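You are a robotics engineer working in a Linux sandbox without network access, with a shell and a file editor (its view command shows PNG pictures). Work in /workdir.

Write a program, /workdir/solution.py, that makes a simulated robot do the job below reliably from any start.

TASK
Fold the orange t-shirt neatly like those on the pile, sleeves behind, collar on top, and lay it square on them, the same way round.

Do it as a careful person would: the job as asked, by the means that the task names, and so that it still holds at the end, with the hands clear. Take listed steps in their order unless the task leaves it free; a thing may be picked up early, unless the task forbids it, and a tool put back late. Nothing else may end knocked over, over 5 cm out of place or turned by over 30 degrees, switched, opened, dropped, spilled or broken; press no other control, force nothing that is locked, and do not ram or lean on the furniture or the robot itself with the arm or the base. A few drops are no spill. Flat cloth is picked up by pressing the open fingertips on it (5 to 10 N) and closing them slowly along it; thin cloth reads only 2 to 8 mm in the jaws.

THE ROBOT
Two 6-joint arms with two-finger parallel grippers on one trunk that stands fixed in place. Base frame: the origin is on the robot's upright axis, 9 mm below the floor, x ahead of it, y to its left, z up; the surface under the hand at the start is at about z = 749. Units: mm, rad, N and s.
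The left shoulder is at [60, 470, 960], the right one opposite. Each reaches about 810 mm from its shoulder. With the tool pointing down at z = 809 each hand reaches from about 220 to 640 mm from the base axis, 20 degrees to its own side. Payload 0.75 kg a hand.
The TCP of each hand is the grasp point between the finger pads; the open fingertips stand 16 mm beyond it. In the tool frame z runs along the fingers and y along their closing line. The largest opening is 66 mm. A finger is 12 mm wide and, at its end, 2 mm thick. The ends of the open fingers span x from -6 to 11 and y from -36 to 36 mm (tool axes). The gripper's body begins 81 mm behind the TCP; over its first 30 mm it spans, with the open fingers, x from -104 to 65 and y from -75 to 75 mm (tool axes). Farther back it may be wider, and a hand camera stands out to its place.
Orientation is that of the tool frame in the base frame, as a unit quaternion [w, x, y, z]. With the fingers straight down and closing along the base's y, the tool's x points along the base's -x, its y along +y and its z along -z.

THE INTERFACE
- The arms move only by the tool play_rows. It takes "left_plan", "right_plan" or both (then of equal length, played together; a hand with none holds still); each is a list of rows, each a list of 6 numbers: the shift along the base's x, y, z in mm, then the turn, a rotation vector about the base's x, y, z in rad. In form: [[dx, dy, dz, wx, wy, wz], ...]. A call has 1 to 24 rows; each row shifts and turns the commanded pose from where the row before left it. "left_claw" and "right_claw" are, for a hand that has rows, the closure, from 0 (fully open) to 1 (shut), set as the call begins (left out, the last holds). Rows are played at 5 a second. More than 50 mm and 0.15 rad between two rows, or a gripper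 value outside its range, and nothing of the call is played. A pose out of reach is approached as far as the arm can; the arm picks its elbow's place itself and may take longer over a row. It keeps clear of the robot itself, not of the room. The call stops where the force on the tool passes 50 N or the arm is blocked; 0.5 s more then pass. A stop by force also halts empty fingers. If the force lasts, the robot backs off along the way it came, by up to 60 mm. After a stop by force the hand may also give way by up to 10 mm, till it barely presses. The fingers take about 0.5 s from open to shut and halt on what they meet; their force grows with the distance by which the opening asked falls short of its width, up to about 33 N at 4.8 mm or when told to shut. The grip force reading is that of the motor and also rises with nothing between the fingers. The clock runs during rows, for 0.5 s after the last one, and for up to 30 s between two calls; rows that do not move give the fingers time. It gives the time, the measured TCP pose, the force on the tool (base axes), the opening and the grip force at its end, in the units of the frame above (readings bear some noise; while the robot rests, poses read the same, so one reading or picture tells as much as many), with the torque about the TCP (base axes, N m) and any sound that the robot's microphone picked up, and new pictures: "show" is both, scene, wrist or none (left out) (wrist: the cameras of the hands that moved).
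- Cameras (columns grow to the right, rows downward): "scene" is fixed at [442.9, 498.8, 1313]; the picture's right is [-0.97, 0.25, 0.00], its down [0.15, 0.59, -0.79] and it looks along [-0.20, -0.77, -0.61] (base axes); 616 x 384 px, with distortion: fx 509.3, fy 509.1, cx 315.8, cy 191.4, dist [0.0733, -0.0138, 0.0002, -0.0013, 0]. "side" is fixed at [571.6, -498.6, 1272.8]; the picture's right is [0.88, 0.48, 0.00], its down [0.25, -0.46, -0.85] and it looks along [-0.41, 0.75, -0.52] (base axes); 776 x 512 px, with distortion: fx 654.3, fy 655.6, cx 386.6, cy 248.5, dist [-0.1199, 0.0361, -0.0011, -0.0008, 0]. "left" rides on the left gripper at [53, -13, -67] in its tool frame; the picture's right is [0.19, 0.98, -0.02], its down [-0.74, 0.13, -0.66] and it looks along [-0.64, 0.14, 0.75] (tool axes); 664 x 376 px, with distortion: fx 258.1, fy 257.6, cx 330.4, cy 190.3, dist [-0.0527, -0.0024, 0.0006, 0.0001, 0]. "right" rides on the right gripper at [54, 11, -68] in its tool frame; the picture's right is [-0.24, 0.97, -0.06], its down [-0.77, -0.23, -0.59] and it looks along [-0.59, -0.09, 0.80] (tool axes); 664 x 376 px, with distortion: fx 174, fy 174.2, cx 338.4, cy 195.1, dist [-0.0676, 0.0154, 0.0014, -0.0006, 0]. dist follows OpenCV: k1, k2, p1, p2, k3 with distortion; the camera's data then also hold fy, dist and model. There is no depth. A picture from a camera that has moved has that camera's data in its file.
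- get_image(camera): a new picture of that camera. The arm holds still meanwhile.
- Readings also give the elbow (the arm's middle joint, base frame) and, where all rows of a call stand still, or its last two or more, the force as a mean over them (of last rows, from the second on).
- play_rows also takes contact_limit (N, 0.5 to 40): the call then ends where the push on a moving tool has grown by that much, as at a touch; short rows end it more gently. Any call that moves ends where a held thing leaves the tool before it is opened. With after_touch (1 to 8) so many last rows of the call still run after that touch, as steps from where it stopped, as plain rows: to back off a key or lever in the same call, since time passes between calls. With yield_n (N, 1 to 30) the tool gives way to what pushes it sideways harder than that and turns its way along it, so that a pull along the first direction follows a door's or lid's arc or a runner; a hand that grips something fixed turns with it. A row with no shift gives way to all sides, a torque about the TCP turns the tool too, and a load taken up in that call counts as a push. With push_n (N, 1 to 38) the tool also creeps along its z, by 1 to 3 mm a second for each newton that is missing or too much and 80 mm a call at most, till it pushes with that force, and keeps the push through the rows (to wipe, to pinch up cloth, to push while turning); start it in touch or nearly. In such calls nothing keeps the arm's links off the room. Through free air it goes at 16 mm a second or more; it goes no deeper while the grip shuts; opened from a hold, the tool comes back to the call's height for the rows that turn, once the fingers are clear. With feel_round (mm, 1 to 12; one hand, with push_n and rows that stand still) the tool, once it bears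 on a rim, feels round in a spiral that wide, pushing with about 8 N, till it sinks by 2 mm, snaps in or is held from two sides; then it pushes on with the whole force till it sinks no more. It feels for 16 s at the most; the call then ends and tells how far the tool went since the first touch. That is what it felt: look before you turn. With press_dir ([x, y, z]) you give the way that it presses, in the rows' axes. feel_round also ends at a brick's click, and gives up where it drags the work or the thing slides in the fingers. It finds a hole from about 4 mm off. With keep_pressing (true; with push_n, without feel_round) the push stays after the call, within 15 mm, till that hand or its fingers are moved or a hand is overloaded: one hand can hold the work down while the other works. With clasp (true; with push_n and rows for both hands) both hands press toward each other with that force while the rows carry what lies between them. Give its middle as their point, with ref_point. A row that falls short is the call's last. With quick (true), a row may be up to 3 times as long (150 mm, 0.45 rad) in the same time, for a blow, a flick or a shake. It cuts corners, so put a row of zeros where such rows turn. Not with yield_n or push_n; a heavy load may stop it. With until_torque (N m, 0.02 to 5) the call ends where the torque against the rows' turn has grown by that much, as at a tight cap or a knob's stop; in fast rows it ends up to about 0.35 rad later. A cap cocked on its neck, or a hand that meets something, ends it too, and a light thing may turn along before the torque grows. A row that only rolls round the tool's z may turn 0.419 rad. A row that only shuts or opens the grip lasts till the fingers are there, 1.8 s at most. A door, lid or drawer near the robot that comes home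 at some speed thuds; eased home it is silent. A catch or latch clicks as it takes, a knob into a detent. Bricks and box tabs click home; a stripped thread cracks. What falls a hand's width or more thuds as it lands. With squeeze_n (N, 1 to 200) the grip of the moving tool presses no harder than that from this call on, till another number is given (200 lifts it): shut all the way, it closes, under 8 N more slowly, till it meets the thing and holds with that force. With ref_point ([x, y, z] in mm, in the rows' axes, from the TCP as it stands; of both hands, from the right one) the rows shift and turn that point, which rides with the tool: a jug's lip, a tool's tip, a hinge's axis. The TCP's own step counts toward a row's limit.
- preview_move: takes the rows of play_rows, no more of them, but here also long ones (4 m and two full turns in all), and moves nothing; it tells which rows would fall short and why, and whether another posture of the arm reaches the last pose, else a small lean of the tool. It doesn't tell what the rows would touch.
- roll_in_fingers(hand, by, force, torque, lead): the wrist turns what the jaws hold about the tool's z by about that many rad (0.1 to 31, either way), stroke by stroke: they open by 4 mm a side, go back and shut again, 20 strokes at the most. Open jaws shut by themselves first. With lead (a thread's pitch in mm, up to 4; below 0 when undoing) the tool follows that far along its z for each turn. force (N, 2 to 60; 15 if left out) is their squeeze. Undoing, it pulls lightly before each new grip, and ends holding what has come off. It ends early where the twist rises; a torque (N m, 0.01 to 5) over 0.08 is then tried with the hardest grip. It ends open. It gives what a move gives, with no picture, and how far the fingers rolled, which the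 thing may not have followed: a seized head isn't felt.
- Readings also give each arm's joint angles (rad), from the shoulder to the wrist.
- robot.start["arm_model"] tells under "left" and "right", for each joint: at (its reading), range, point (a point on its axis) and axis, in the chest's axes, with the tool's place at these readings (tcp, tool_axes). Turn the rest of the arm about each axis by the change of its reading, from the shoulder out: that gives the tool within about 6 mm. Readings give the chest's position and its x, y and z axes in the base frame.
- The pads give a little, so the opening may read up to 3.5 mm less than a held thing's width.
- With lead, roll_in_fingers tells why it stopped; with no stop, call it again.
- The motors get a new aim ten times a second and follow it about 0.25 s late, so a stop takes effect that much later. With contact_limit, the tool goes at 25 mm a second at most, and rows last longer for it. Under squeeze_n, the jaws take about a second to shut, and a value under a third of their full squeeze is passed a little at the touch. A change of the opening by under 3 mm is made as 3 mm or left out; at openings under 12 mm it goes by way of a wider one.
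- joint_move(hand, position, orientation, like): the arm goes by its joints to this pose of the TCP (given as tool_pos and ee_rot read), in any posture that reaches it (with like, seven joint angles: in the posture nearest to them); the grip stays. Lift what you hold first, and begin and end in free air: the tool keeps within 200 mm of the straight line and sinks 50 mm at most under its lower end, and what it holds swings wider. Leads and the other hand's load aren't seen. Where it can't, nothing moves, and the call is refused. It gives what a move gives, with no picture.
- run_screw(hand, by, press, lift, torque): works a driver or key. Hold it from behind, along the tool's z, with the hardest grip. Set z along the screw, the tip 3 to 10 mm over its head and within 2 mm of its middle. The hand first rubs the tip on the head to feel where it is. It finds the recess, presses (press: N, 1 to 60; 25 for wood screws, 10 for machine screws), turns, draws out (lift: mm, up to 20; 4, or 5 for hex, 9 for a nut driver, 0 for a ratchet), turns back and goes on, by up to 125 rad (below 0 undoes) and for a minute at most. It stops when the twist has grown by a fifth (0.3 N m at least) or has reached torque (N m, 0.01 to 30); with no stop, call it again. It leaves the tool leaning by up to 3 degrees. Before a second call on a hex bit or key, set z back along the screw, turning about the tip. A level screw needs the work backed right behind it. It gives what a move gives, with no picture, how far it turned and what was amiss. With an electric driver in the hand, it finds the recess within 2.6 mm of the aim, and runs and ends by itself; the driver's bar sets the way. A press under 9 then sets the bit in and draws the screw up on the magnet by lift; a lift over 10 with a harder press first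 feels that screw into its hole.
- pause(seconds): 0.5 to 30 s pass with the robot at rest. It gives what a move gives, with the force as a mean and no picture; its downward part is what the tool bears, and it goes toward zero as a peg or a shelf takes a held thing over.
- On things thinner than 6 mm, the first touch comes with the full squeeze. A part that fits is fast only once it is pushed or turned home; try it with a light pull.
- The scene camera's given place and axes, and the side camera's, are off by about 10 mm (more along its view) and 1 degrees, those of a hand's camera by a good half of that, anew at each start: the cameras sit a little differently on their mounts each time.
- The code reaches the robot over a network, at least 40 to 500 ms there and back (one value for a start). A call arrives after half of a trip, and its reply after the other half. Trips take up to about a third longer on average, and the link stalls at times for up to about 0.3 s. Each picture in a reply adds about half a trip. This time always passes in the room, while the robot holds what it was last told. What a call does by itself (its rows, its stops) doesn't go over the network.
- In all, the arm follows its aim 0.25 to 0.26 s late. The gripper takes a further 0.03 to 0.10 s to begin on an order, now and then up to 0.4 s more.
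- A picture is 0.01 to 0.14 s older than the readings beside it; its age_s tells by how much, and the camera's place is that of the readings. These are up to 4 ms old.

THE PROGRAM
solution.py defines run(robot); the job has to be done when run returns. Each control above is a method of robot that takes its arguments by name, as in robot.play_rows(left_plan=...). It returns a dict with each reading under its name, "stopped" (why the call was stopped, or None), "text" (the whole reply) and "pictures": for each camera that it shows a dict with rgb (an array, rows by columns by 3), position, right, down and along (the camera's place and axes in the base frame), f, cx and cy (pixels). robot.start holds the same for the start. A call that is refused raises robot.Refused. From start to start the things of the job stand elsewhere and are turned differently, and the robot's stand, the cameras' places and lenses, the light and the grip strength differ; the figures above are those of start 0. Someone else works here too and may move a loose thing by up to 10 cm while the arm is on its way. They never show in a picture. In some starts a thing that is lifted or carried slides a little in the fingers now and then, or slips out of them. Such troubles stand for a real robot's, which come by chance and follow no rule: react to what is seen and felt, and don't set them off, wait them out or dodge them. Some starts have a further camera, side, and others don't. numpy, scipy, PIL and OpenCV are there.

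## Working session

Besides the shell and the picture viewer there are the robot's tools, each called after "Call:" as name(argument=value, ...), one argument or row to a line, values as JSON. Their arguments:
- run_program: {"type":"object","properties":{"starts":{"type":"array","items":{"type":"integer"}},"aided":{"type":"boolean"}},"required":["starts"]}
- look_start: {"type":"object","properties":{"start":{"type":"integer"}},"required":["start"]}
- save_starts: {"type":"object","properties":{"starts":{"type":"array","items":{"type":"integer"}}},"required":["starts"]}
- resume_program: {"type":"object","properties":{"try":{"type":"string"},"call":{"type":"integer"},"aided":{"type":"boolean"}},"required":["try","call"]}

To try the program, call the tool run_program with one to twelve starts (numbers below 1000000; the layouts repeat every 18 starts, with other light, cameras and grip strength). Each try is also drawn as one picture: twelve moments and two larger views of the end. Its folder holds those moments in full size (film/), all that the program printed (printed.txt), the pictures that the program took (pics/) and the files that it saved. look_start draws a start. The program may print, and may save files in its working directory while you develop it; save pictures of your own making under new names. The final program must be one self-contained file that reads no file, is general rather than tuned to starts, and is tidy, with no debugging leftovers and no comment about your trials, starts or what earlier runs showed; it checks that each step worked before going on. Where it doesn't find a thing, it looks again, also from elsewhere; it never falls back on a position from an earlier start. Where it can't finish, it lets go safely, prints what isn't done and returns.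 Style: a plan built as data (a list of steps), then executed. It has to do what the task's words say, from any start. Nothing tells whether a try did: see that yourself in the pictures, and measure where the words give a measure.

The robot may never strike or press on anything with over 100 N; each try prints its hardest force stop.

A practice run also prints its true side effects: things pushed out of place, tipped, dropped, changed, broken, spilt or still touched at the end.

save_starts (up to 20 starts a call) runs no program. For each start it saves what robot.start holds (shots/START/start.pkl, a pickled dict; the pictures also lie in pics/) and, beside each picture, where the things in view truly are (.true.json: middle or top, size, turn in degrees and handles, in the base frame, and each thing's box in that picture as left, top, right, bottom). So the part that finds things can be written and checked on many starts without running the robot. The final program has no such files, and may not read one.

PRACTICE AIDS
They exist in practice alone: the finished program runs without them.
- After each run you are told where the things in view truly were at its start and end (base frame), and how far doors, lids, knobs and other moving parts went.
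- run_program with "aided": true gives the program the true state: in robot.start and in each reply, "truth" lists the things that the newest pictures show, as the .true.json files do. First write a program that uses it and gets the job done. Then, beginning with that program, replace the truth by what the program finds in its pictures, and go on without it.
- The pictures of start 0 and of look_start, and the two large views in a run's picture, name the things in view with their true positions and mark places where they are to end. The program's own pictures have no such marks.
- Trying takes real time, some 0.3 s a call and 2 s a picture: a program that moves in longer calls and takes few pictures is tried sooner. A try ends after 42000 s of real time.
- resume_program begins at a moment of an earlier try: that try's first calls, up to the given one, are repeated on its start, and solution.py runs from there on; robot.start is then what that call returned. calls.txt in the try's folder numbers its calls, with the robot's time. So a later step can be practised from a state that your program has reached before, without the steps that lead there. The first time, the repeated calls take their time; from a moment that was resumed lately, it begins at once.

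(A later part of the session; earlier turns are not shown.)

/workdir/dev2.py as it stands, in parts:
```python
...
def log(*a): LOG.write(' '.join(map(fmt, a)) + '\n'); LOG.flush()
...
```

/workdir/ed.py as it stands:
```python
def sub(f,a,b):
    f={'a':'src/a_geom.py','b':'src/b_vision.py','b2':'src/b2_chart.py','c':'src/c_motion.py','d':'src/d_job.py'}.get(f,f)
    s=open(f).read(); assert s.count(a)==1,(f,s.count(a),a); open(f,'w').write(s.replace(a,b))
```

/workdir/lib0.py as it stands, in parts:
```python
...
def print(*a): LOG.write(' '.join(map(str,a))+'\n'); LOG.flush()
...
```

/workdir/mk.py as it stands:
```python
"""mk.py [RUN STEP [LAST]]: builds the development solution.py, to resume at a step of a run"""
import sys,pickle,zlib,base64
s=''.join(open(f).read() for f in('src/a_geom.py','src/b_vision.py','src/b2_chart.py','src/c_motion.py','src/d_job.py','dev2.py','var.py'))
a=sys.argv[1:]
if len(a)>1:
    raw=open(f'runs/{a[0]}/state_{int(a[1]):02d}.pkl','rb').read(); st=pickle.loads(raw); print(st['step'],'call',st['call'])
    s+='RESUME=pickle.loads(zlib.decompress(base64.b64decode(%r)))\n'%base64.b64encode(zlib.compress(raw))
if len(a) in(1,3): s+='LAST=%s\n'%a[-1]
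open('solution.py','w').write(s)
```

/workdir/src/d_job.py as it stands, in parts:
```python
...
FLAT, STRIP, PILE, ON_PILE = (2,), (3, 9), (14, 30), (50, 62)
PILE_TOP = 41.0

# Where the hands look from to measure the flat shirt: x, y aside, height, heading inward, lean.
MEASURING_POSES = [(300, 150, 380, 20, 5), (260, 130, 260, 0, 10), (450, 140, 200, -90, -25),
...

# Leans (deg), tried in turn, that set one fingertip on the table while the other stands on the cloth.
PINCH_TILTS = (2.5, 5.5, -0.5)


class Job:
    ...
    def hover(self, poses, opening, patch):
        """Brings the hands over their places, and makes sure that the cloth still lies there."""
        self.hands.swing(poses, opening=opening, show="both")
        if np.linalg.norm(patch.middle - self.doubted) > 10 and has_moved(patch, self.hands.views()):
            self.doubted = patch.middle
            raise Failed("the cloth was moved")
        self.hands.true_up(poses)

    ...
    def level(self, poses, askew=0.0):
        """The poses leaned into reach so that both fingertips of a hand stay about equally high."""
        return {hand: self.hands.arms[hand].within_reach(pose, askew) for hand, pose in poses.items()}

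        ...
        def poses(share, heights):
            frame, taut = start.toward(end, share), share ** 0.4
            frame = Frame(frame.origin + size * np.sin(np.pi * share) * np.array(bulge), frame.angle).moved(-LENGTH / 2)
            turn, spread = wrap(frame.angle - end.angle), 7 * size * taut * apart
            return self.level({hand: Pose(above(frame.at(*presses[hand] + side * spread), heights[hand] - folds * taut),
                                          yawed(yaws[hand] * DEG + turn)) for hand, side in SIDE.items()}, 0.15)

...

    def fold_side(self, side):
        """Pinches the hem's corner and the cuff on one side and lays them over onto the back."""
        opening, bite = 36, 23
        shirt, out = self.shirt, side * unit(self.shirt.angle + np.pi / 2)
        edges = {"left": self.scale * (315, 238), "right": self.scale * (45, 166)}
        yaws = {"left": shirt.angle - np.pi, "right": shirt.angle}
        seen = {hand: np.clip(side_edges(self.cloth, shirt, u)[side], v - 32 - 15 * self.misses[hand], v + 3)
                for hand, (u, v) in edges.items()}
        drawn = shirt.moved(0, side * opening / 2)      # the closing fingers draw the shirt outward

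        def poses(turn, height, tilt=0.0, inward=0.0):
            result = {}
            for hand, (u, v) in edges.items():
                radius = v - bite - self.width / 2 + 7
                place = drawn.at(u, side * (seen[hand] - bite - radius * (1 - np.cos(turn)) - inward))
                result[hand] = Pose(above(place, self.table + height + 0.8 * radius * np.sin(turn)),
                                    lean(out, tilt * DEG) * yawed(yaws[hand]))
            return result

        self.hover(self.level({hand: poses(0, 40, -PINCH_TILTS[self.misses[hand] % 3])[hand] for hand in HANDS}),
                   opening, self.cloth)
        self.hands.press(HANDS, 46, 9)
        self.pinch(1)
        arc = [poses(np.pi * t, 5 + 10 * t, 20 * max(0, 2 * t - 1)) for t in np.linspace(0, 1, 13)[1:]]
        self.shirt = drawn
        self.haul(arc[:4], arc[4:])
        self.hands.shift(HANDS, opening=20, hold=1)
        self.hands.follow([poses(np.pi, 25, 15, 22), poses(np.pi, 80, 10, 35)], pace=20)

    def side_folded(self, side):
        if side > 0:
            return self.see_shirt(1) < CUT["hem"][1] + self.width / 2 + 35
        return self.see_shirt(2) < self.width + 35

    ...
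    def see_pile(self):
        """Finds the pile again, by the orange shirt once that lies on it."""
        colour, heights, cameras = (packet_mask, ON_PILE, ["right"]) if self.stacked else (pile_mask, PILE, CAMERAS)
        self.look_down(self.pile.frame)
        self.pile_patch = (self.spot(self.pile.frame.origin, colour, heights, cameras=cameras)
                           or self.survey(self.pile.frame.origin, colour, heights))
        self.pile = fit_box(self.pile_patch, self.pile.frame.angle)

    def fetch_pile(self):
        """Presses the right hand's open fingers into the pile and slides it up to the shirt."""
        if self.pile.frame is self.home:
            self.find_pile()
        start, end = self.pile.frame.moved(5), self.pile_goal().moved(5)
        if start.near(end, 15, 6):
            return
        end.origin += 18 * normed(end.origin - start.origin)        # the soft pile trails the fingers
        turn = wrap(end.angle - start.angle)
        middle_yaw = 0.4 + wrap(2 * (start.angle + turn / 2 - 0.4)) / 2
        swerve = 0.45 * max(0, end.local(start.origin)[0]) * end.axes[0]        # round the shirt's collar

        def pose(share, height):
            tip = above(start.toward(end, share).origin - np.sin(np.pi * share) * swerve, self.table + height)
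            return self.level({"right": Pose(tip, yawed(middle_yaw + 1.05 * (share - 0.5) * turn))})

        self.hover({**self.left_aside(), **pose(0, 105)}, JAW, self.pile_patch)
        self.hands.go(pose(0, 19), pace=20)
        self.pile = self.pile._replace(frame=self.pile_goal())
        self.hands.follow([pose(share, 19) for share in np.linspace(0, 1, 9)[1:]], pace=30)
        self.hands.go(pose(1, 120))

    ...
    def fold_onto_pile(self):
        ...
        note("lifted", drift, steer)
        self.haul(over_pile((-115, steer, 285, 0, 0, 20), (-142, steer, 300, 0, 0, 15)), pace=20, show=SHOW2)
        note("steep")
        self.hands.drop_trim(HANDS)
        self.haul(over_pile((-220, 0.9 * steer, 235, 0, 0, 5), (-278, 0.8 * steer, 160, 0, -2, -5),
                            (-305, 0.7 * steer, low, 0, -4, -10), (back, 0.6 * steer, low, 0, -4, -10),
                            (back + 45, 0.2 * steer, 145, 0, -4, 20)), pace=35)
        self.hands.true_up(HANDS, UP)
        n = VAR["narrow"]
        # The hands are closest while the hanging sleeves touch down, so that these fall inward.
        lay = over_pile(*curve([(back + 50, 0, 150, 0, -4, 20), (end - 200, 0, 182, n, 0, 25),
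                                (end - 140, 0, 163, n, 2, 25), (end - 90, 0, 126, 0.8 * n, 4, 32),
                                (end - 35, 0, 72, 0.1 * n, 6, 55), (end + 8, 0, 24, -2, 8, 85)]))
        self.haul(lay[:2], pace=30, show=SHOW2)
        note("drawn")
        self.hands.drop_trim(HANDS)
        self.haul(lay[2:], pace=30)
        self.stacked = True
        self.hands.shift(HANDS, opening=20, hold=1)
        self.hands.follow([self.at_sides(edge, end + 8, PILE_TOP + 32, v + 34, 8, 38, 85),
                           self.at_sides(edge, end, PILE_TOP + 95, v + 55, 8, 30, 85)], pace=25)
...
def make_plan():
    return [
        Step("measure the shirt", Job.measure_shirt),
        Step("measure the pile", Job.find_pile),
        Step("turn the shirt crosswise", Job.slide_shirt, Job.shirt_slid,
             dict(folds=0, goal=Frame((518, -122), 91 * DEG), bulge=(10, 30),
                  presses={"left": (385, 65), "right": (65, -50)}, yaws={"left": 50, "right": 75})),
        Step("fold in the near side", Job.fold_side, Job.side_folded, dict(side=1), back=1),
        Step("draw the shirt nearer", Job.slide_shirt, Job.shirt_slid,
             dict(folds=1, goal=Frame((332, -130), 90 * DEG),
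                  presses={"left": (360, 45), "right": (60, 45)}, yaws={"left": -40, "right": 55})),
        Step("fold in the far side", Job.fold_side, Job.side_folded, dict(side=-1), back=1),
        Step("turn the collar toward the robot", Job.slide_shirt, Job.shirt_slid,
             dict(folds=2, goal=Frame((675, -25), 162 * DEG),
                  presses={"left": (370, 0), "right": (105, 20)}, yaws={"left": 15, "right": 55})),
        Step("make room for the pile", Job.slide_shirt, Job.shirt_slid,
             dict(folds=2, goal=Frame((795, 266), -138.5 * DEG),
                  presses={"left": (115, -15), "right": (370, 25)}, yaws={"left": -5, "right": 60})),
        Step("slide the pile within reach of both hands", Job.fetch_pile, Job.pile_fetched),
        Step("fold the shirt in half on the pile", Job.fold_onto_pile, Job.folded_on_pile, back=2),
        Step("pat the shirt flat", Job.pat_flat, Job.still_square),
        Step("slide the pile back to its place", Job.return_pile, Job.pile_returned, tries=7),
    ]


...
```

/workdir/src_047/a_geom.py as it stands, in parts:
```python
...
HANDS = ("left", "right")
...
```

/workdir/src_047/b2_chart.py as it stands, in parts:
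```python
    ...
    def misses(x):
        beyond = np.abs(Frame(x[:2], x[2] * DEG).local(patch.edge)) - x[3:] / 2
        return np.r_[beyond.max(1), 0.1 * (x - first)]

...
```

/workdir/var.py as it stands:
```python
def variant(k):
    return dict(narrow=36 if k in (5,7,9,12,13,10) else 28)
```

```bash
cd /workdir && cat > sc.py <<'EOF'
"""sc.py RUN_startN cam first last: all pictures of a camera"""
import cv2,glob,sys,numpy as np
fs=[f for f in sorted(glob.glob(f'runs/{sys.argv[1]}/pics/*_{sys.argv[2]}.png')) if int(sys.argv[3])<=int(f.split('/')[-1][:3])<=int(sys.argv[4])]
ims=[]
for f in fs:
    im=cv2.resize(cv2.imread(f),(270,168),interpolation=cv2.INTER_AREA); cv2.putText(im,f.split('/')[-1][:3],(3,16),0,0.55,(255,0,0),2); ims.append(im)
while len(ims)%5: ims.append(ims[0]*0)
cv2.imwrite('v/m.png',np.vstack([np.hstack(ims[i:i+5]) for i in range(0,len(ims),5)]))
EOF
python sc.py 047_start51 scene 10 95
```

```text
(no output)
```

View /workdir/v/m.png

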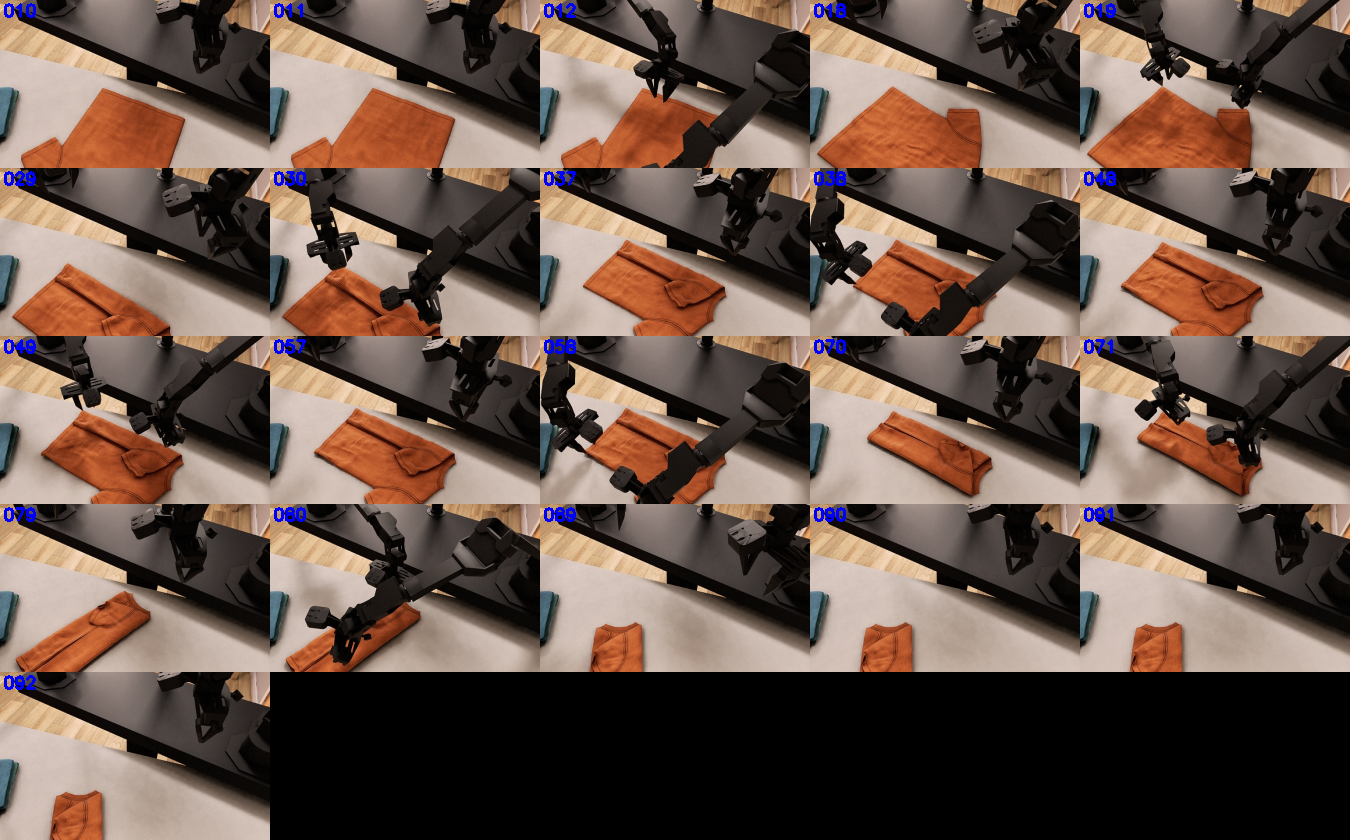

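```bash
cd /workdir && for n in 37 45 51 43; do echo "== $n"; awk '{if(NR>1) printf "%s:%.1f ", $1, $2-p; p=$2}' runs/047_start$n/calls.txt | cut -d' ' -f22-66; echo; done; grep -E "pinch" runs/048_start{37,45,51}/log.txt | sed -E 's/runs.048_start//; s/log.txt://; s/rot.*Fz/Fz/' | cut -c1-150
```

```text
== 37
23:2.6 24:3.3 25:2.0 26:0.9 27:2.1 28:1.1 29:2.5 30:3.4 31:2.0 32:0.9 33:1.3 34:1.3 35:2.2 36:1.7 37:1.7 38:2.5 39:3.5 40:2.3 41:0.9 42:2.4 43:1.1 44:2.5 45:3.4 46:1.9 47:1.3 48:1.9 49:2.4 50:1.7 51:1.8 52:2.0 53:4.5 54:2.2 55:1.0 56:0.9 57:3.3 58:1.2 59:2.9 60:3.3 61:2.3 62:3.2 63:1.1 64:3.2 65:3.3 66:2.1 67:2.8

== 45
23:2.7 24:3.6 25:2.5 26:1.1 27:1.1 28:2.1 29:1.3 30:2.6 31:3.6 32:2.4 33:1.1 34:1.5 35:1.5 36:6.1 37:1.9 38:1.9 39:2.7 40:3.7 41:2.9 42:1.1 43:2.1 44:1.3 45:2.6 46:3.8 47:2.5 48:1.5 49:2.1 50:2.5 51:1.5 52:1.9 53:2.1 54:5.0 55:2.7 56:1.1 57:3.5 58:1.3 59:3.4 60:3.7 61:2.8 62:1.2 63:1.1 64:3.3 65:1.3 66:3.3 67:3.8

== 51
23:1.0 24:1.6 25:2.4 26:2.9 27:1.9 28:0.7 29:0.8 30:1.8 31:1.0 32:2.4 33:2.9 34:1.6 35:0.8 36:1.2 37:1.9 38:1.2 39:1.0 40:1.2 41:1.3 42:2.4 43:2.5 44:2.0 45:0.8 46:0.7 47:0.9 48:1.7 49:1.3 50:2.4 51:2.9 52:1.8 53:0.7 54:0.8 55:0.8 56:1.2 57:1.6 58:2.1 59:1.6 60:1.6 61:1.8 62:4.4 63:1.8 64:0.7 65:0.8 66:0.8 67:3.2

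== 43
23:2.9 24:1.8 25:1.9 26:1.0 27:2.4 28:2.9 29:1.6 30:1.1 31:1.8 32:2.4 33:5.7 34:1.6 35:1.7 36:4.2 37:1.9 38:0.7 39:3.2 40:1.0 41:3.1 42:2.9 43:1.9 44:3.0 45:0.9 46:3.0 47:3.0 48:1.7 49:2.3 50:2.0 51:3.9 52:1.2 53:1.7 54:5.4 55:1.7 56:0.7 57:1.2 58:2.8 59:2.1 60:1.7 61:4.0 62:1.6 63:3.7 64:1.2 65:1.6 66:3.5 67:2.1

37/20 shift<pinch l t 53.2 aim [281. 214. 733.] err [ 3.2 -2.4  7.2] Fz 7.1 w 2.5   226
37/20 shift<pinch r t 53.2 aim [349. -61. 733.] err [4.8 1.8 7.2] Fz 8.8 w 2.4   226
37/34 shift<pinch l t 86.4 aim [580. 186. 733.] err [ 2.8 -2.5  5.4] Fz 5.9 w 2.1   523
37/34 shift<pinch r t 86.4 aim [513. -87. 733.] err [-0.2  3.   8.8] Fz 9.6 w 2.3   523
37/62 shift<pinch l t 152.9 aim [453.  72. 734.] err [ 2.1 -3.8  4.2] Fz 4.8 w 3.4   939
37/62 shift<pinch r t 152.9 aim [539. -42. 732.] err [4.9 0.3 9.3] Fz 6.8 w 3.2   939
45/18 shift<pinch l t 55.0 aim [279. 216. 738.] err [ 3.5 -1.2  7.2] Fz 10.7 w 2.5   192
45/18 shift<pinch r t 55.0 aim [347. -60. 734.] err [4.4 3.4 9.6] Fz 9.8 w 2.6   192
45/32 shift<pinch l t 90.9 aim [580. 190. 738.] err [ 6.3 -2.9  5.8] Fz 6.9 w 2.2   532
45/32 shift<pinch r t 90.9 aim [513. -83. 738.] err [1.4 3.6 7.7] Fz 11.2 w 2.3   532
45/59 shift<pinch l t 164.0 aim [458.  70. 737.] err [ 1.5 -3.   5.8] Fz 9.8 w 3.5   980
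45/59 shift<pinch r t 164.0 aim [541. -40. 741.] err [2.2 1.4 4.5] Fz 5.7 w 3.1   980
51/19 shift<pinch l t 47.3 aim [280. 213. 736.] err [ 2.9 -1.6  7.8] Fz 12.1 w 2.2   169
51/19 shift<pinch r t 47.3 aim [347. -61. 730.] err [ 7.1  3.6 12.9] Fz 9.9 w 2.2   169
51/36 shift<pinch l t 75.3 aim [579. 180. 738.] err [ 3.5 -2.   5.1] Fz 8.8 w 1.9   433
51/36 shift<pinch r t 75.3 aim [507. -90. 732.] err [ 3.7  6.2 12.3] Fz 10.6 w 2.2   433
51/67 shift<pinch l t 139.0 aim [456.  67. 741.] err [ 0.1 -0.8  2. ] Fz 5.0 w 3.3   927
51/67 shift<pinch r t 139.0 aim [531. -33. 733.] err [ 2.8  3.9 11.6] Fz 5.4 w 3.3   927
```

```bash
cd /workdir && python - <<'EOF'
import cv2,numpy as np
rows=[]
for n,ks in ((37,(36,46)),(45,(37,47)),(51,(38,48))):
    r=[]
    for k,c in ((ks[0],'left'),(ks[0],'right'),(ks[1],'left'),(ks[1],'right')):
        im=cv2.resize(cv2.imread(f'runs/047_start{n}/pics/{k:03d}_{c}.png'),(400,250),interpolation=cv2.INTER_AREA); cv2.putText(im,f'{n} {k} {c}',(3,16),0,0.55,(255,0,0),2); r.append(im)
    rows.append(np.hstack(r))
cv2.imwrite('v/m.png',np.vstack(rows))
EOF
```

```text
(no output)
```

View /workdir/v/m.png

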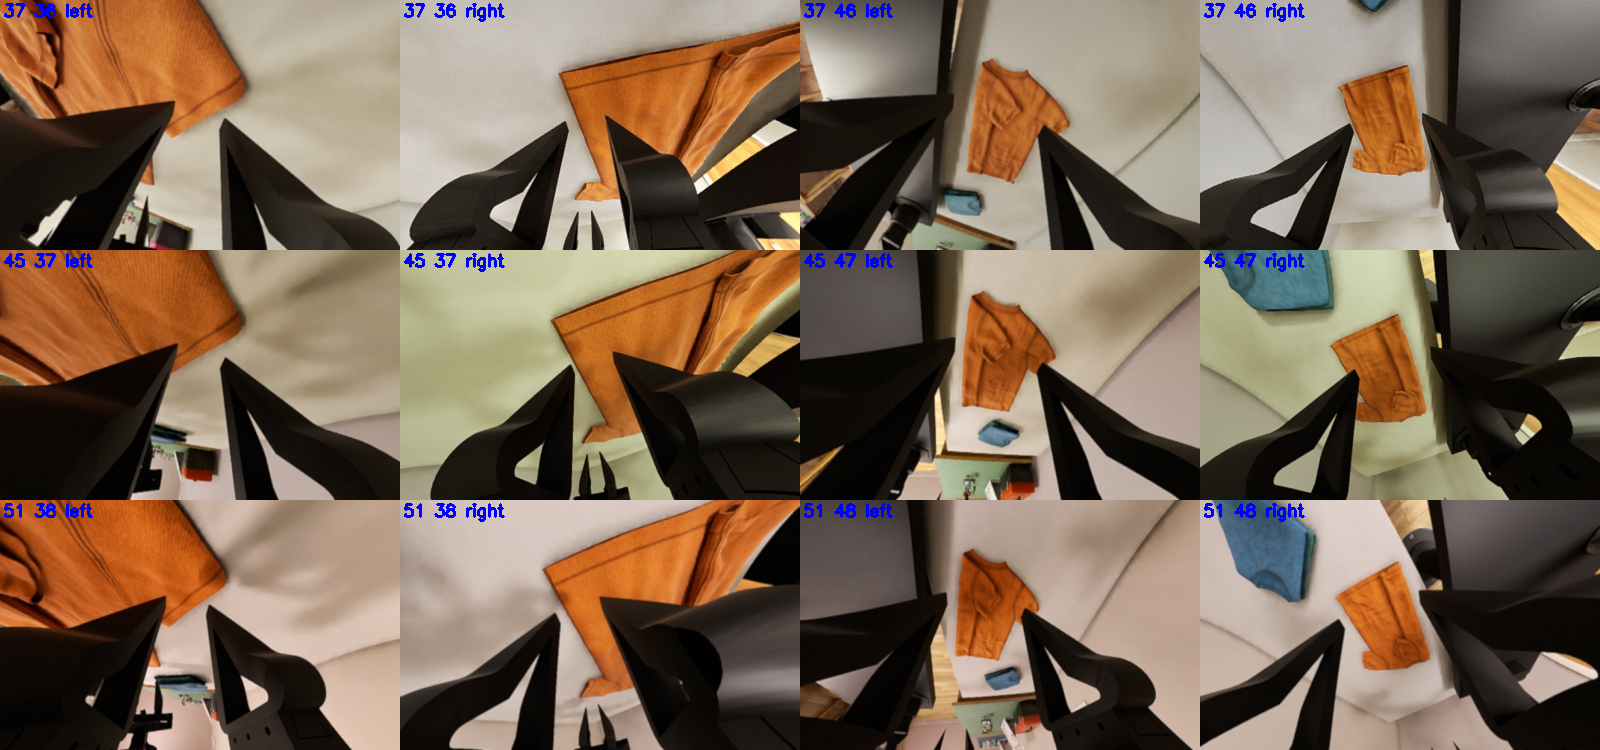

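```bash
cd /workdir && cat > t_pinch.py <<'EOF'
import glob,re,sys,numpy as np
np.set_printoptions(suppress=True,precision=1,linewidth=200)
R={}
for d in sorted(sum((glob.glob(f'runs/{r}_*/log.txt') for r in sys.argv[1:]),[])):
    step=None; last={}
    for l in open(d):
        if l.startswith('# STEP'): step=l[7:].split(' @')[0]
        m=re.match(r'(\d+) (\S+) ([lr]) t \S+ aim \[(.*?)\] err \[(.*?)\] rot \[(.*?)\] z \[(.*?)\] q \[.*?\] Fz (\S+) w (\S+)',l)
        if not m: continue
        v=np.array(' '.join(m.group(4,5,6,7,8,9)).split(),float)
        if 'pinch' in m[2]:
            R.setdefault((step[:16],m[3]),[]).append(np.r_[v[3:],last[m[3]][[5,7,12]]])
            if v[-1]<1.5: print(d[5:-8],step[:16],m[3],R[step[:16],m[3]][-1])
        last[m[3]]=v
print('err(3) rot(3) z(3) Fz w | before: errz roty Fz')
for k,v in R.items(): v=np.array(v); print(k,len(v),'\n  ',v.mean(0),'\n  ',v.std(0))
EOF
python t_pinch.py 036 042 043 044 045 046 048
```

```text
036_start22 fold in the near r [   3.7    2.6    8.9    0.7   -0.3    0.3    4.    -0.  -100.     7.6    0.     9.3    0.3   10.1]
042_start26 fold in the far  l [  5.2  -0.4   6.1  -1.1  -0.4  -0.1  -4.  -28.  -96.    5.6   0.    7.5  -0.4   8.8]
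044_start29 fold in the far  l [  4.1  -1.1   2.3  -0.7  -0.4  -0.1  -4.  -28.  -96.    7.    0.    4.1  -0.1   9.1]
044_start29 fold in the far  l [  4.6  -1.6   3.1  -1.   -0.5   0.4  -8.  -34.  -94.    8.2   0.    5.8  -0.4  10. ]
044_start34 fold in the near r [   0.9    0.7    8.1    0.6   -0.4    0.3    4.    -1.  -100.     9.2    0.     8.4    0.2   13.8]
044_start34 fold in the near r [  -5.3   -0.1    0.4   -0.2    0.4    1.    10.    -1.  -100.     5.2    0.     3.2    0.4   12.2]
044_start34 fold in the near r [   7.    -1.3    6.1    0.7   -0.1   -0.3   -1.     0.  -100.     9.4    0.     7.2    0.4   12.3]
044_start34 fold in the near r [  -9.1    2.3    6.1   -0.     0.5    1.     4.    -0.  -100.    12.9    0.     8.1    0.1   12.2]
046_start34 fold in the near r [   1.9   -0.9    7.8    0.3   -0.3    0.1    4.    -1.  -100.     9.3    1.2    8.1   -0.    12.3]
046_start34 fold in the far  l [  5.3  -2.2   5.7  -0.6  -0.3   0.   -3.  -14.  -99.    4.7   0.    7.3   0.3   8.8]
048_start62 fold in the far  l [  4.4  -3.5   1.8  -1.3  -0.5   0.2  -4.  -24.  -97.    8.4   1.4   3.5   0.    7.5]
err(3) rot(3) z(3) Fz w | before: errz roty Fz
('fold in the near', 'l') 86 
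   [   3.1   -1.4    8.5   -0.6   -0.3   -0.5    4.    -0.  -100.     9.5    2.5    8.8    0.1   10.4] 
   [1.2 1.  2.1 0.2 0.2 0.2 0.  0.2 0.  2.1 0.3 2.1 0.2 2.2]
('fold in the near', 'r') 86 
   [   4.2    2.1    8.8    0.8   -0.5    0.4    4.1   -0.  -100.     8.9    2.1    9.1   -0.1    9.6] 
   [2.5 1.3 2.2 0.3 0.3 0.2 1.1 0.2 0.  1.3 0.6 2.1 0.2 1.7]
('fold in the far ', 'l') 85 
   [  4.9  -2.7   6.6  -1.1  -0.7   0.1  -4.1 -24.  -96.6   7.8   2.3   7.8  -0.3   9.1] 
   [1.5 1.3 1.9 0.3 0.3 0.2 1.1 8.1 2.2 1.7 0.8 1.8 0.3 1.2]
('fold in the far ', 'r') 85 
   [  1.8   4.6   8.3   1.2  -0.2   0.1  -4.6  20.2 -97.7   9.6   2.4   8.7  -0.1   9.2] 
   [1.  1.2 2.  0.3 0.3 0.2 0.6 4.5 1.1 1.4 0.5 2.1 0.3 1.8]
('fold the shirt i', 'l') 81 
   [  2.7  -2.6   5.9  -0.6  -0.5  -0.4  12.9 -16.1 -98.    6.8   3.4   4.1   0.1   7.8] 
   [1.3 1.2 2.6 0.2 0.2 0.2 0.4 0.3 0.  1.6 0.3 2.8 0.3 1.6]
('fold the shirt i', 'r') 81 
   [  2.9   2.8   6.8   0.5  -0.6   0.1  19.8  24.6 -94.7   6.5   3.3   4.7  -0.1   7.7] 
   [1.4 1.4 2.6 0.2 0.2 0.2 3.8 1.1 1.5 1.  0.3 2.7 0.2 1.6]
```

```bash
cd /workdir && python - <<'EOF'
from ed import sub
sub('d','''(end - 200, 0, 182, n, 0, 25),
                                (end - 140, 0, 163, n, 2, 25), (end - 90, 0, 126, 0.8 * n, 4, 32),
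                                (end - 35, 0, 72, 0.1 * n, 6, 55),''','''(end - 200, 0, 182, 27, 0, 25),
                                (end - 140, 0, 163, 27, 2, 25), (end - 90, 0, 126, 17, 4, 32),
                                (end - 35, 0, 72, 0, 6, 55),''')
sub('d','''        n = VAR["narrow"]
''','')
sub('d','''# Leans (deg), tried in turn, that set one fingertip on the table while the other stands on the cloth.
PINCH_TILTS = (2.5, 5.5, -0.5)
''','''# What is added to a pinch's lean (deg), in turn, while the fingers come up empty.
RETRY_LEANS = (0, 2.5, -3)
''')
sub('d','''    def fold_side(self, side):
        """Pinches the hem's corner and the cuff on one side and lays them over onto the back."""
''','''    def fold_side(self, side, pinch_lean):
        """Pinches the hem's corner and the cuff on one side and lays them over onto the back.

        The lean (deg) sets the outer fingertip on the table while the inner one stands on the cloth."""
''')
sub('d','''        self.hover(self.level({hand: poses(0, 40, -PINCH_TILTS[self.misses[hand] % 3])[hand] for hand in HANDS}),
                   opening, self.cloth)
''','''        leans = {hand: pinch_lean + RETRY_LEANS[self.misses[hand] % len(RETRY_LEANS)] for hand in HANDS}
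        self.hover(self.level({hand: poses(0, 40, -leans[hand])[hand] for hand in HANDS}), opening, self.cloth)
''')
sub('d','def side_folded(self, side):','def side_folded(self, side, **_):')
sub('d','dict(side=1), back=1)','dict(side=1, pinch_lean=2.5), back=1)')
sub('d','dict(side=-1), back=1)','dict(side=-1, pinch_lean=4), back=1)')
sub('d','''        pile = self.pile
        self.see_pile()
        if not self.stacked:''','''        pile = self.pile._replace(width=self.pile.width + PILE_ROUNDING)
        self.see_pile()
        if not self.stacked:''')
sub('d','''PILE_TOP = 41.0
''','''PILE_TOP = 41.0
PILE_ROUNDING = 15.0        # by how much its rounded sides make the pile look narrower, mm
''')
open('var.py','w').write('def variant(k):\n    return {}\n')
EOF
python mk.py && python mock2.py 5 | tail -3
```

```text
# STEP pat the shirt flat @75 t140
# STEP slide the pile back to its place @80 t159
The orange shirt lies folded on the pile.
```

Call:
run_program(
  starts=[54,55,56,58,59,60,61,63,66,68,70,71],
  aided=true,
)

```text
start 54: the program ran to its end; ended at 215 s after 80 calls; force stops 0; side effects: none; picture: runs/049_start54/film.png
truly, at the start (base frame, mm): orange t-shirt middle [426.0, 54.0, 751.0], its own corners (two of the hem, then the upper outer ends) [[197.0, -117.0, 751.0], [191.0, 216.0, 751.0], [535.0, 309.0, 752.0], [545.0, -196.0, 752.0]], the middle of its top edge [628.0, 58.0, 751.0], 100% lying open; folded blue kids t-shirt middle [365.0, -447.0, 779.0]; folded teal kids t-shirt middle [362.0, -439.0, 759.0]
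truly, at the end (base frame, mm): orange t-shirt middle [354.0, -447.0, 800.0], its own corners (two of the hem, then the upper outer ends) [[438.0, -486.0, 801.0], [430.0, -505.0, 803.0], [399.0, -413.0, 804.0], [371.0, -388.0, 801.0]], the middle of its top edge [450.0, -504.0, 801.0], 27% lying open; folded blue kids t-shirt middle [368.0, -451.0, 777.0]; folded teal kids t-shirt middle [366.0, -445.0, 758.0]
The orange shirt lies folded on the pile.

start 55: the program ran to its end; ended at 212 s after 79 calls; force stops 0; side effects: none; picture: runs/049_start55/film.png
truly, at the start (base frame, mm): orange t-shirt middle [454.0, 50.0, 741.0], its own corners (two of the hem, then the upper outer ends) [[183.0, -40.0, 740.0], [282.0, 278.0, 741.0], [639.0, 256.0, 741.0], [488.0, -225.0, 741.0]], the middle of its top edge [647.0, -11.0, 740.0], 100% lying open; folded blue kids t-shirt middle [322.0, -393.0, 769.0]; folded teal kids t-shirt middle [314.0, -390.0, 748.0]
truly, at the end (base frame, mm): orange t-shirt middle [300.0, -389.0, 790.0], its own corners (two of the hem, then the upper outer ends) [[390.0, -355.0, 794.0], [401.0, -377.0, 794.0], [313.0, -330.0, 799.0], [292.0, -334.0, 780.0]], the middle of its top edge [408.0, -368.0, 796.0], 27% lying open; folded blue kids t-shirt middle [313.0, -388.0, 767.0]; folded teal kids t-shirt middle [307.0, -384.0, 747.0]
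The orange shirt lies folded on the pile.

start 56: the program ran to its end; ended at 216 s after 93 calls; force stops 0; side effects: none; picture: runs/049_start56/film.png
truly, at the start (base frame, mm): orange t-shirt middle [434.0, 70.0, 735.0], its own corners (two of the hem, then the upper outer ends) [[217.0, -114.0, 735.0], [190.0, 218.0, 735.0], [528.0, 331.0, 736.0], [569.0, -172.0, 736.0]], the middle of its top edge [636.0, 87.0, 734.0], 100% lying open; folded blue kids t-shirt middle [395.0, -358.0, 763.0]; folded teal kids t-shirt middle [387.0, -355.0, 743.0]
truly, at the end (base frame, mm): orange t-shirt middle [389.0, -361.0, 783.0], its own corners (two of the hem, then the upper outer ends) [[470.0, -321.0, 787.0], [483.0, -332.0, 786.0], [417.0, -435.0, 780.0], [320.0, -326.0, 785.0]], the middle of its top edge [494.0, -317.0, 780.0], 26% lying open; folded blue kids t-shirt middle [411.0, -352.0, 761.0]; folded teal kids t-shirt middle [404.0, -350.0, 742.0]
The orange shirt lies folded on the pile.

start 58: the program ran to its end; ended at 215 s after 90 calls; force stops 0; side effects: none; picture: runs/049_start58/film.png
truly, at the start (base frame, mm): orange t-shirt middle [419.0, 124.0, 732.0], its own corners (two of the hem, then the upper outer ends) [[185.0, -38.0, 732.0], [190.0, 295.0, 732.0], [538.0, 375.0, 733.0], [530.0, -130.0, 733.0]], the middle of its top edge [622.0, 121.0, 732.0], 100% lying open
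truly, at the end (base frame, mm): orange t-shirt middle [501.0, -335.0, 780.0], its own corners (two of the hem, then the upper outer ends) [[596.0, -314.0, 780.0], [594.0, -347.0, 779.0], [526.0, -290.0, 780.0], [440.0, -276.0, 782.0]], the middle of its top edge [614.0, -316.0, 779.0], 27% lying open; folded blue kids t-shirt middle [524.0, -329.0, 758.0]; folded teal kids t-shirt middle [520.0, -326.0, 739.0]; socket switch middle [884.0, -356.0, 1017.0], turned to -7.0 degrees (shut -7.0, open 7.0); second socket switch middle [882.0, -385.0, 1017.0], turned to 7.0 degrees (shut -7.0, open 7.0)
truly, parts that move: socket switch turns from -7 (shut) to 7 (open) degrees: -7 at the start, -7 to -7 on the way, -7 at the end; second socket switch turns from -7 (shut) to 7 (open) degrees: 7 at the start, 7 to 7 on the way, 7 at the end
The orange shirt lies folded on the pile.

start 59: the program ran to its end; ended at 244 s after 93 calls; force stops 0; side effects: none; picture: runs/049_start59/film.png
truly, at the start (base frame, mm): orange t-shirt middle [462.0, 50.0, 746.0], its own corners (two of the hem, then the upper outer ends) [[243.0, -133.0, 745.0], [219.0, 199.0, 746.0], [558.0, 310.0, 746.0], [595.0, -193.0, 746.0]], the middle of its top edge [664.0, 65.0, 745.0], 100% lying open; folded blue kids t-shirt middle [351.0, -357.0, 774.0]; folded teal kids t-shirt middle [344.0, -352.0, 753.0]
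truly, at the end (base frame, mm): orange t-shirt middle [352.0, -356.0, 795.0], its own corners (two of the hem, then the upper outer ends) [[446.0, -337.0, 796.0], [450.0, -355.0, 797.0], [326.0, -384.0, 794.0], [331.0, -351.0, 786.0]], the middle of its top edge [461.0, -348.0, 800.0], 26% lying open; folded blue kids t-shirt middle [374.0, -354.0, 772.0]; folded teal kids t-shirt middle [367.0, -351.0, 753.0]
The orange shirt lies folded on the pile.

start 60: the program ran to its end; ended at 224 s after 80 calls; force stops 0; side effects: none; picture: runs/049_start60/film.png
truly, at the start (base frame, mm): orange t-shirt middle [437.0, 25.0, 751.0], its own corners (two of the hem, then the upper outer ends) [[194.0, -126.0, 750.0], [216.0, 206.0, 751.0], [567.0, 269.0, 751.0], [534.0, -234.0, 751.0]], the middle of its top edge [639.0, 12.0, 750.0], 100% lying open; folded blue kids t-shirt middle [414.0, -426.0, 779.0]; folded teal kids t-shirt middle [406.0, -428.0, 758.0]
truly, at the end (base frame, mm): orange t-shirt middle [419.0, -419.0, 799.0], its own corners (two of the hem, then the upper outer ends) [[456.0, -335.0, 798.0], [478.0, -346.0, 800.0], [475.0, -462.0, 797.0], [351.0, -424.0, 797.0]], the middle of its top edge [476.0, -322.0, 791.0], 27% lying open; folded blue kids t-shirt middle [425.0, -403.0, 777.0]; folded teal kids t-shirt middle [418.0, -406.0, 758.0]
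The orange shirt lies folded on the pile.

start 61: the program ran to its end; ended at 245 s after 100 calls; force stops 0; side effects: none; picture: runs/049_start61/film.png
truly, at the start (base frame, mm): orange t-shirt middle [428.0, 58.0, 741.0], its own corners (two of the hem, then the upper outer ends) [[202.0, -117.0, 741.0], [190.0, 216.0, 741.0], [533.0, 314.0, 742.0], [551.0, -190.0, 742.0]], the middle of its top edge [630.0, 65.0, 741.0], 100% lying open; folded blue kids t-shirt middle [352.0, -408.0, 769.0]; folded teal kids t-shirt middle [345.0, -404.0, 749.0]
truly, at the end (base frame, mm): orange t-shirt middle [350.0, -401.0, 789.0], its own corners (two of the hem, then the upper outer ends) [[435.0, -373.0, 789.0], [438.0, -398.0, 788.0], [391.0, -431.0, 784.0], [313.0, -398.0, 784.0]], the middle of its top edge [463.0, -369.0, 782.0], 29% lying open; folded blue kids t-shirt middle [370.0, -395.0, 767.0]; folded teal kids t-shirt middle [362.0, -393.0, 748.0]
truly, parts that move: socket switch turns from -7 (shut) to 7 (open) degrees: -7 at the start, -7 to -7 on the way, -7 at the end; second socket switch turns from -7 (shut) to 7 (open) degrees: 7 at the start, 7 to 7 on the way, 7 at the end
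The orange shirt lies folded on the pile.

start 63: the program ran to its end; ended at 201 s after 81 calls; force stops 0; side effects: none; picture: runs/049_start63/film.png
truly, at the start (base frame, mm): orange t-shirt middle [458.0, 109.0, 745.0], its own corners (two of the hem, then the upper outer ends) [[212.0, -35.0, 745.0], [243.0, 297.0, 745.0], [596.0, 349.0, 746.0], [548.0, -153.0, 746.0]], the middle of its top edge [660.0, 90.0, 745.0], 100% lying open; folded blue kids t-shirt middle [544.0, -319.0, 773.0]; folded teal kids t-shirt middle [539.0, -311.0, 753.0]
truly, at the end (base frame, mm): orange t-shirt middle [525.0, -316.0, 794.0], its own corners (two of the hem, then the upper outer ends) [[616.0, -318.0, 795.0], [616.0, -349.0, 794.0], [506.0, -385.0, 788.0], [544.0, -302.0, 780.0]], the middle of its top edge [635.0, -346.0, 790.0], 28% lying open; folded blue kids t-shirt middle [539.0, -313.0, 771.0]; folded teal kids t-shirt middle [537.0, -308.0, 752.0]
The orange shirt lies folded on the pile.

start 66: the program ran to its end; ended at 202 s after 89 calls; force stops 0; side effects: none; picture: runs/049_start66/film.png
truly, at the start (base frame, mm): orange t-shirt middle [491.0, -32.0, 738.0], its own corners (two of the hem, then the upper outer ends) [[326.0, -266.0, 737.0], [217.0, 49.0, 738.0], [517.0, 244.0, 739.0], [681.0, -233.0, 739.0]], the middle of its top edge [682.0, 34.0, 737.0], 100% lying open; folded blue kids t-shirt middle [355.0, -532.0, 766.0]; folded teal kids t-shirt middle [352.0, -524.0, 745.0]
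truly, at the end (base frame, mm): orange t-shirt middle [352.0, -523.0, 786.0], its own corners (two of the hem, then the upper outer ends) [[448.0, -553.0, 789.0], [438.0, -578.0, 786.0], [390.0, -481.0, 787.0], [337.0, -487.0, 781.0]], the middle of its top edge [458.0, -555.0, 792.0], 26% lying open; folded blue kids t-shirt middle [370.0, -531.0, 764.0]; folded teal kids t-shirt middle [369.0, -526.0, 745.0]
The orange shirt lies folded on the pile.

start 68: the program ran to its end; ended at 191 s after 82 calls; force stops 0; side effects: none; picture: runs/049_start68/film.png
truly, at the start (base frame, mm): orange t-shirt middle [468.0, 156.0, 744.0], its own corners (two of the hem, then the upper outer ends) [[334.0, -96.0, 743.0], [186.0, 202.0, 744.0], [458.0, 433.0, 744.0], [683.0, -19.0, 744.0]], the middle of its top edge [649.0, 246.0, 743.0], 100% lying open; folded blue kids t-shirt middle [450.0, -352.0, 772.0]; folded teal kids t-shirt middle [447.0, -345.0, 751.0]
truly, at the end (base frame, mm): orange t-shirt middle [433.0, -347.0, 792.0], its own corners (two of the hem, then the upper outer ends) [[508.0, -390.0, 795.0], [512.0, -411.0, 793.0], [480.0, -300.0, 797.0], [459.0, -309.0, 781.0]], the middle of its top edge [532.0, -394.0, 787.0], 26% lying open; folded blue kids t-shirt middle [450.0, -353.0, 770.0]; folded teal kids t-shirt middle [447.0, -347.0, 751.0]
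The orange shirt lies folded on the pile.

start 70: the program ran to its end; ended at 195 s after 81 calls; force stops 0; side effects: none; picture: runs/049_start70/film.png
truly, at the start (base frame, mm): orange t-shirt middle [455.0, -81.0, 740.0], its own corners (two of the hem, then the upper outer ends) [[205.0, -218.0, 740.0], [245.0, 112.0, 740.0], [599.0, 155.0, 740.0], [538.0, -346.0, 741.0]], the middle of its top edge [656.0, -106.0, 739.0], 100% lying open; folded blue kids t-shirt middle [384.0, -523.0, 768.0]; folded teal kids t-shirt middle [379.0, -516.0, 748.0]; socket switch middle [815.0, -542.0, 1025.0], turned to -7.0 degrees (shut -7.0, open 7.0)
truly, at the end (base frame, mm): orange t-shirt middle [381.0, -517.0, 788.0], its own corners (two of the hem, then the upper outer ends) [[466.0, -521.0, 787.0], [473.0, -548.0, 788.0], [394.0, -558.0, 779.0], [366.0, -465.0, 792.0]], the middle of its top edge [494.0, -535.0, 780.0], 27% lying open; folded blue kids t-shirt middle [404.0, -518.0, 766.0]; folded teal kids t-shirt middle [398.0, -514.0, 747.0]
truly, parts that move: socket switch turns from -7 (shut) to 7 (open) degrees: -7 at the start, -7 to -7 on the way, -7 at the end
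The orange shirt lies folded on the pile.

start 71: the program ran to its end; ended at 243 s after 106 calls; force stops 0; side effects: none; picture: runs/049_start71/film.png
truly, at the start (base frame, mm): orange t-shirt middle [466.0, 27.0, 746.0], its own corners (two of the hem, then the upper outer ends) [[190.0, -47.0, 746.0], [308.0, 264.0, 746.0], [663.0, 222.0, 747.0], [484.0, -250.0, 747.0]], the middle of its top edge [655.0, -45.0, 746.0], 100% lying open; folded blue kids t-shirt middle [316.0, -423.0, 774.0]; folded teal kids t-shirt middle [311.0, -417.0, 754.0]
truly, at the end (base frame, mm): orange t-shirt middle [626.0, 117.0, 751.0], its own corners (two of the hem, then the upper outer ends) [[795.0, 245.0, 773.0], [802.0, 242.0, 759.0], [515.0, 96.0, 763.0], [598.0, 1.0, 769.0]], the middle of its top edge [467.0, -2.0, 746.0], 45% lying open; folded blue kids t-shirt middle [333.0, -429.0, 773.0]; folded teal kids t-shirt middle [325.0, -431.0, 754.0]
Could not slide the pile within reach of both hands: it doesn't look right afterwards.
Not done: slide the pile within reach of both hands; fold the shirt in half on the pile; pat the shirt flat.
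```

```bash
cd /workdir && ./rs 049 'lifted|stacked|TROUBLE' 200; python t_pinch.py 049 | head -8; grep -E "^#|TRUE fol" runs/049_start71/log.txt | sed -n '/slide the pile within/,$p' | cut -c1-170
```

```text
54 lifted -6.0 1.2 @63|stacked (363,-103 37° 205x187) [3.2 -5.2] 0.6 7.8 @70
55 lifted -4.8 -0.2 @62|stacked (365,-101 38° 205x184) [1.9 -1.9] 2.0 4.8 @69
56 T the fingers closed on nothing @35|T check @40|lifted -3.0 -2.4 @76|stacked (349,-103 35° 205x184) [-4.1 -1. ] -0.9 4.1 @83
58 T the cloth was moved @30|T check @35|lifted -6.0 1.2 @68|stacked (347,-98 37° 209x187) [-2.8 -4.7] -0.7 4.9 @75|T check @85
59 T the fingers closed on nothing @32|T check @37|lifted -8.0 3.6 @76|stacked (362,-107 37° 209x186) [-0.4 -3.2] 1.1 3.8 @83
60 lifted -2.8 -2.6 @63|stacked (343,-97 34° 207x188) [-0.7 -2.5] -0.2 5.9 @70
61 T the fingers closed on nothing @31|T check @36|T the fingers closed on nothing @45|T check @50|lifted 13 -21 @83|stacked (350,-102 35° 210x191) [1.1 -4.7] 1.3 7.9 @90
63 lifted -8.0 3.6 @64|stacked (367,-99 38° 208x187) [4.3 -4. ] -0.0 4.8 @71
66 lifted 5.2 -12 @71|stacked (349,-96 36° 209x180) [-2.1 1.8] 0.7 6.7 @78
68 lifted -3.0 -2.4 @65|stacked (356,-85 36° 209x174) [-0.1 -3. ] 2.3 9.2 @72
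70 lifted 7.8 -15 @64|stacked (350,-102 35° 209x192) [-2.6 -0.7] -1.8 5.7 @71
71 T stopped in row 6 (left hand): the held thing left the tool @37|T check @42|T check @82|T check @87|T check @92
049_start56 fold in the far  l [  4.6  -2.1   5.8  -1.3  -0.9   0.3  -6.  -21.  -98.    6.    0.    7.6  -0.7   7.1]
049_start59 fold in the far  l [  6.8  -3.9   7.5  -1.4  -0.9  -0.2  -6.  -38.  -92.    9.2   0.    9.1  -0.6  10.8]
049_start61 fold in the far  l [  6.4  -2.6   8.2  -1.   -1.1   0.1  -6.  -25.  -97.    6.9   0.   10.   -0.6   8.8]
049_start61 fold in the far  l [  7.8  -1.8   8.8  -1.   -1.    0.4 -10.  -32.  -94.    7.9   0.   11.2  -0.4  12.2]
049_start71 fold in the far  l [  3.9  -2.9   5.2  -1.1  -0.3   0.1  -6.  -28.  -96.    5.4   1.4   6.7  -0.1   8.7]
err(3) rot(3) z(3) Fz w | before: errz roty Fz
('fold in the near', 'l') 12 
   [   2.7   -1.6    7.8   -0.5   -0.3   -0.5    4.     0.  -100.     8.8    2.4    8.1    0.2   10.3] 
# STEP slide the pile within reach of both hands @75 t168
# pile Box(308,-416 -8.2° 216x176) 6.4 5.3 @77 t173
   TRUE folded blue  {centre: [316,-423,774],corners: [[390,-529,780],[418,-345,781],[214,-339,777],[193,-477,776]],top_z: 785}
   TRUE folded teal  {centre: [311,-417,754],corners: [[379,-525,761],[416,-344,762],[213,-328,758],[185,-464,757]],top_z: 764}
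# moved? 0.0 0.0 @78 t176
# fetched Box(361,-126 26.1° 209x167) [ -8.2 -24. ] -12.4 @82 t186
   TRUE folded blue  {centre: [370,-127,774],corners: [[304,-240,777],[489,-174,781],[408,-9,781],[237,-118,778]],top_z: 785}
   TRUE folded teal  {centre: [364,-132,754],corners: [[291,-244,757],[483,-181,761],[408,-11,761],[231,-118,758]],top_z: 764}
# TROUBLE check @82 t186
# STEP slide the pile within reach of both hands @82 t186
# moved? 0.0 0.0 @83 t189
# fetched Box(359,-119 28.0° 210x166) [ -5.9 -17.1] -10.5 @87 t198
   TRUE folded blue  {centre: [368,-119,774],corners: [[306,-234,777],[488,-163,781],[403,0,781],[235,-115,778]],top_z: 785}
   TRUE folded teal  {centre: [363,-125,754],corners: [[293,-240,757],[482,-171,761],[404,-3,762],[229,-116,758]],top_z: 764}
# TROUBLE check @87 t198
# STEP slide the pile within reach of both hands @87 t198
# moved? 0.0 0.0 @88 t200
# fetched Box(359,-119 28.2° 209x166) [ -5.6 -16.7] -10.3 @92 t209
   TRUE folded blue  {centre: [368,-119,773],corners: [[306,-234,777],[487,-163,781],[403,0,781],[235,-115,778]],top_z: 786}
   TRUE folded teal  {centre: [363,-125,754],corners: [[293,-240,757],[483,-170,761],[404,-3,762],[229,-116,758]],top_z: 764}
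# TROUBLE check @92 t209
# STEP slide the pile within reach of both hands @92 t209
# moved? 0.0 0.0 @93 t212
# fetched Box(359,-119 28.0° 209x166) [ -5.7 -17.1] -10.5 @97 t220
   TRUE folded blue  {centre: [368,-119,773],corners: [[306,-234,777],[487,-162,781],[403,0,781],[235,-114,778]],top_z: 786}
   TRUE folded teal  {centre: [363,-125,754],corners: [[293,-240,757],[482,-170,761],[404,-3,762],[229,-116,758]],top_z: 765}
# STEP slide the pile back to its place @101 t226
# moved push [40.3 82.8] -90.5 [ 308. -416.] -8.2 @101 t226
# moved? 0.4 0.0 @102 t230
# returned Box(322,-425 -4.7° 218x164) [15.5 -6.4] 3.5 @106 t243
   TRUE folded blue  {centre: [333,-429,773],corners: [[219,-493,776],[416,-527,781],[445,-372,780],[223,-354,771]],top_z: 785}
   TRUE folded teal  {centre: [325,-431,754],corners: [[205,-490,756],[408,-531,761],[443,-375,760],[217,-350,751]],top_z: 764}
```

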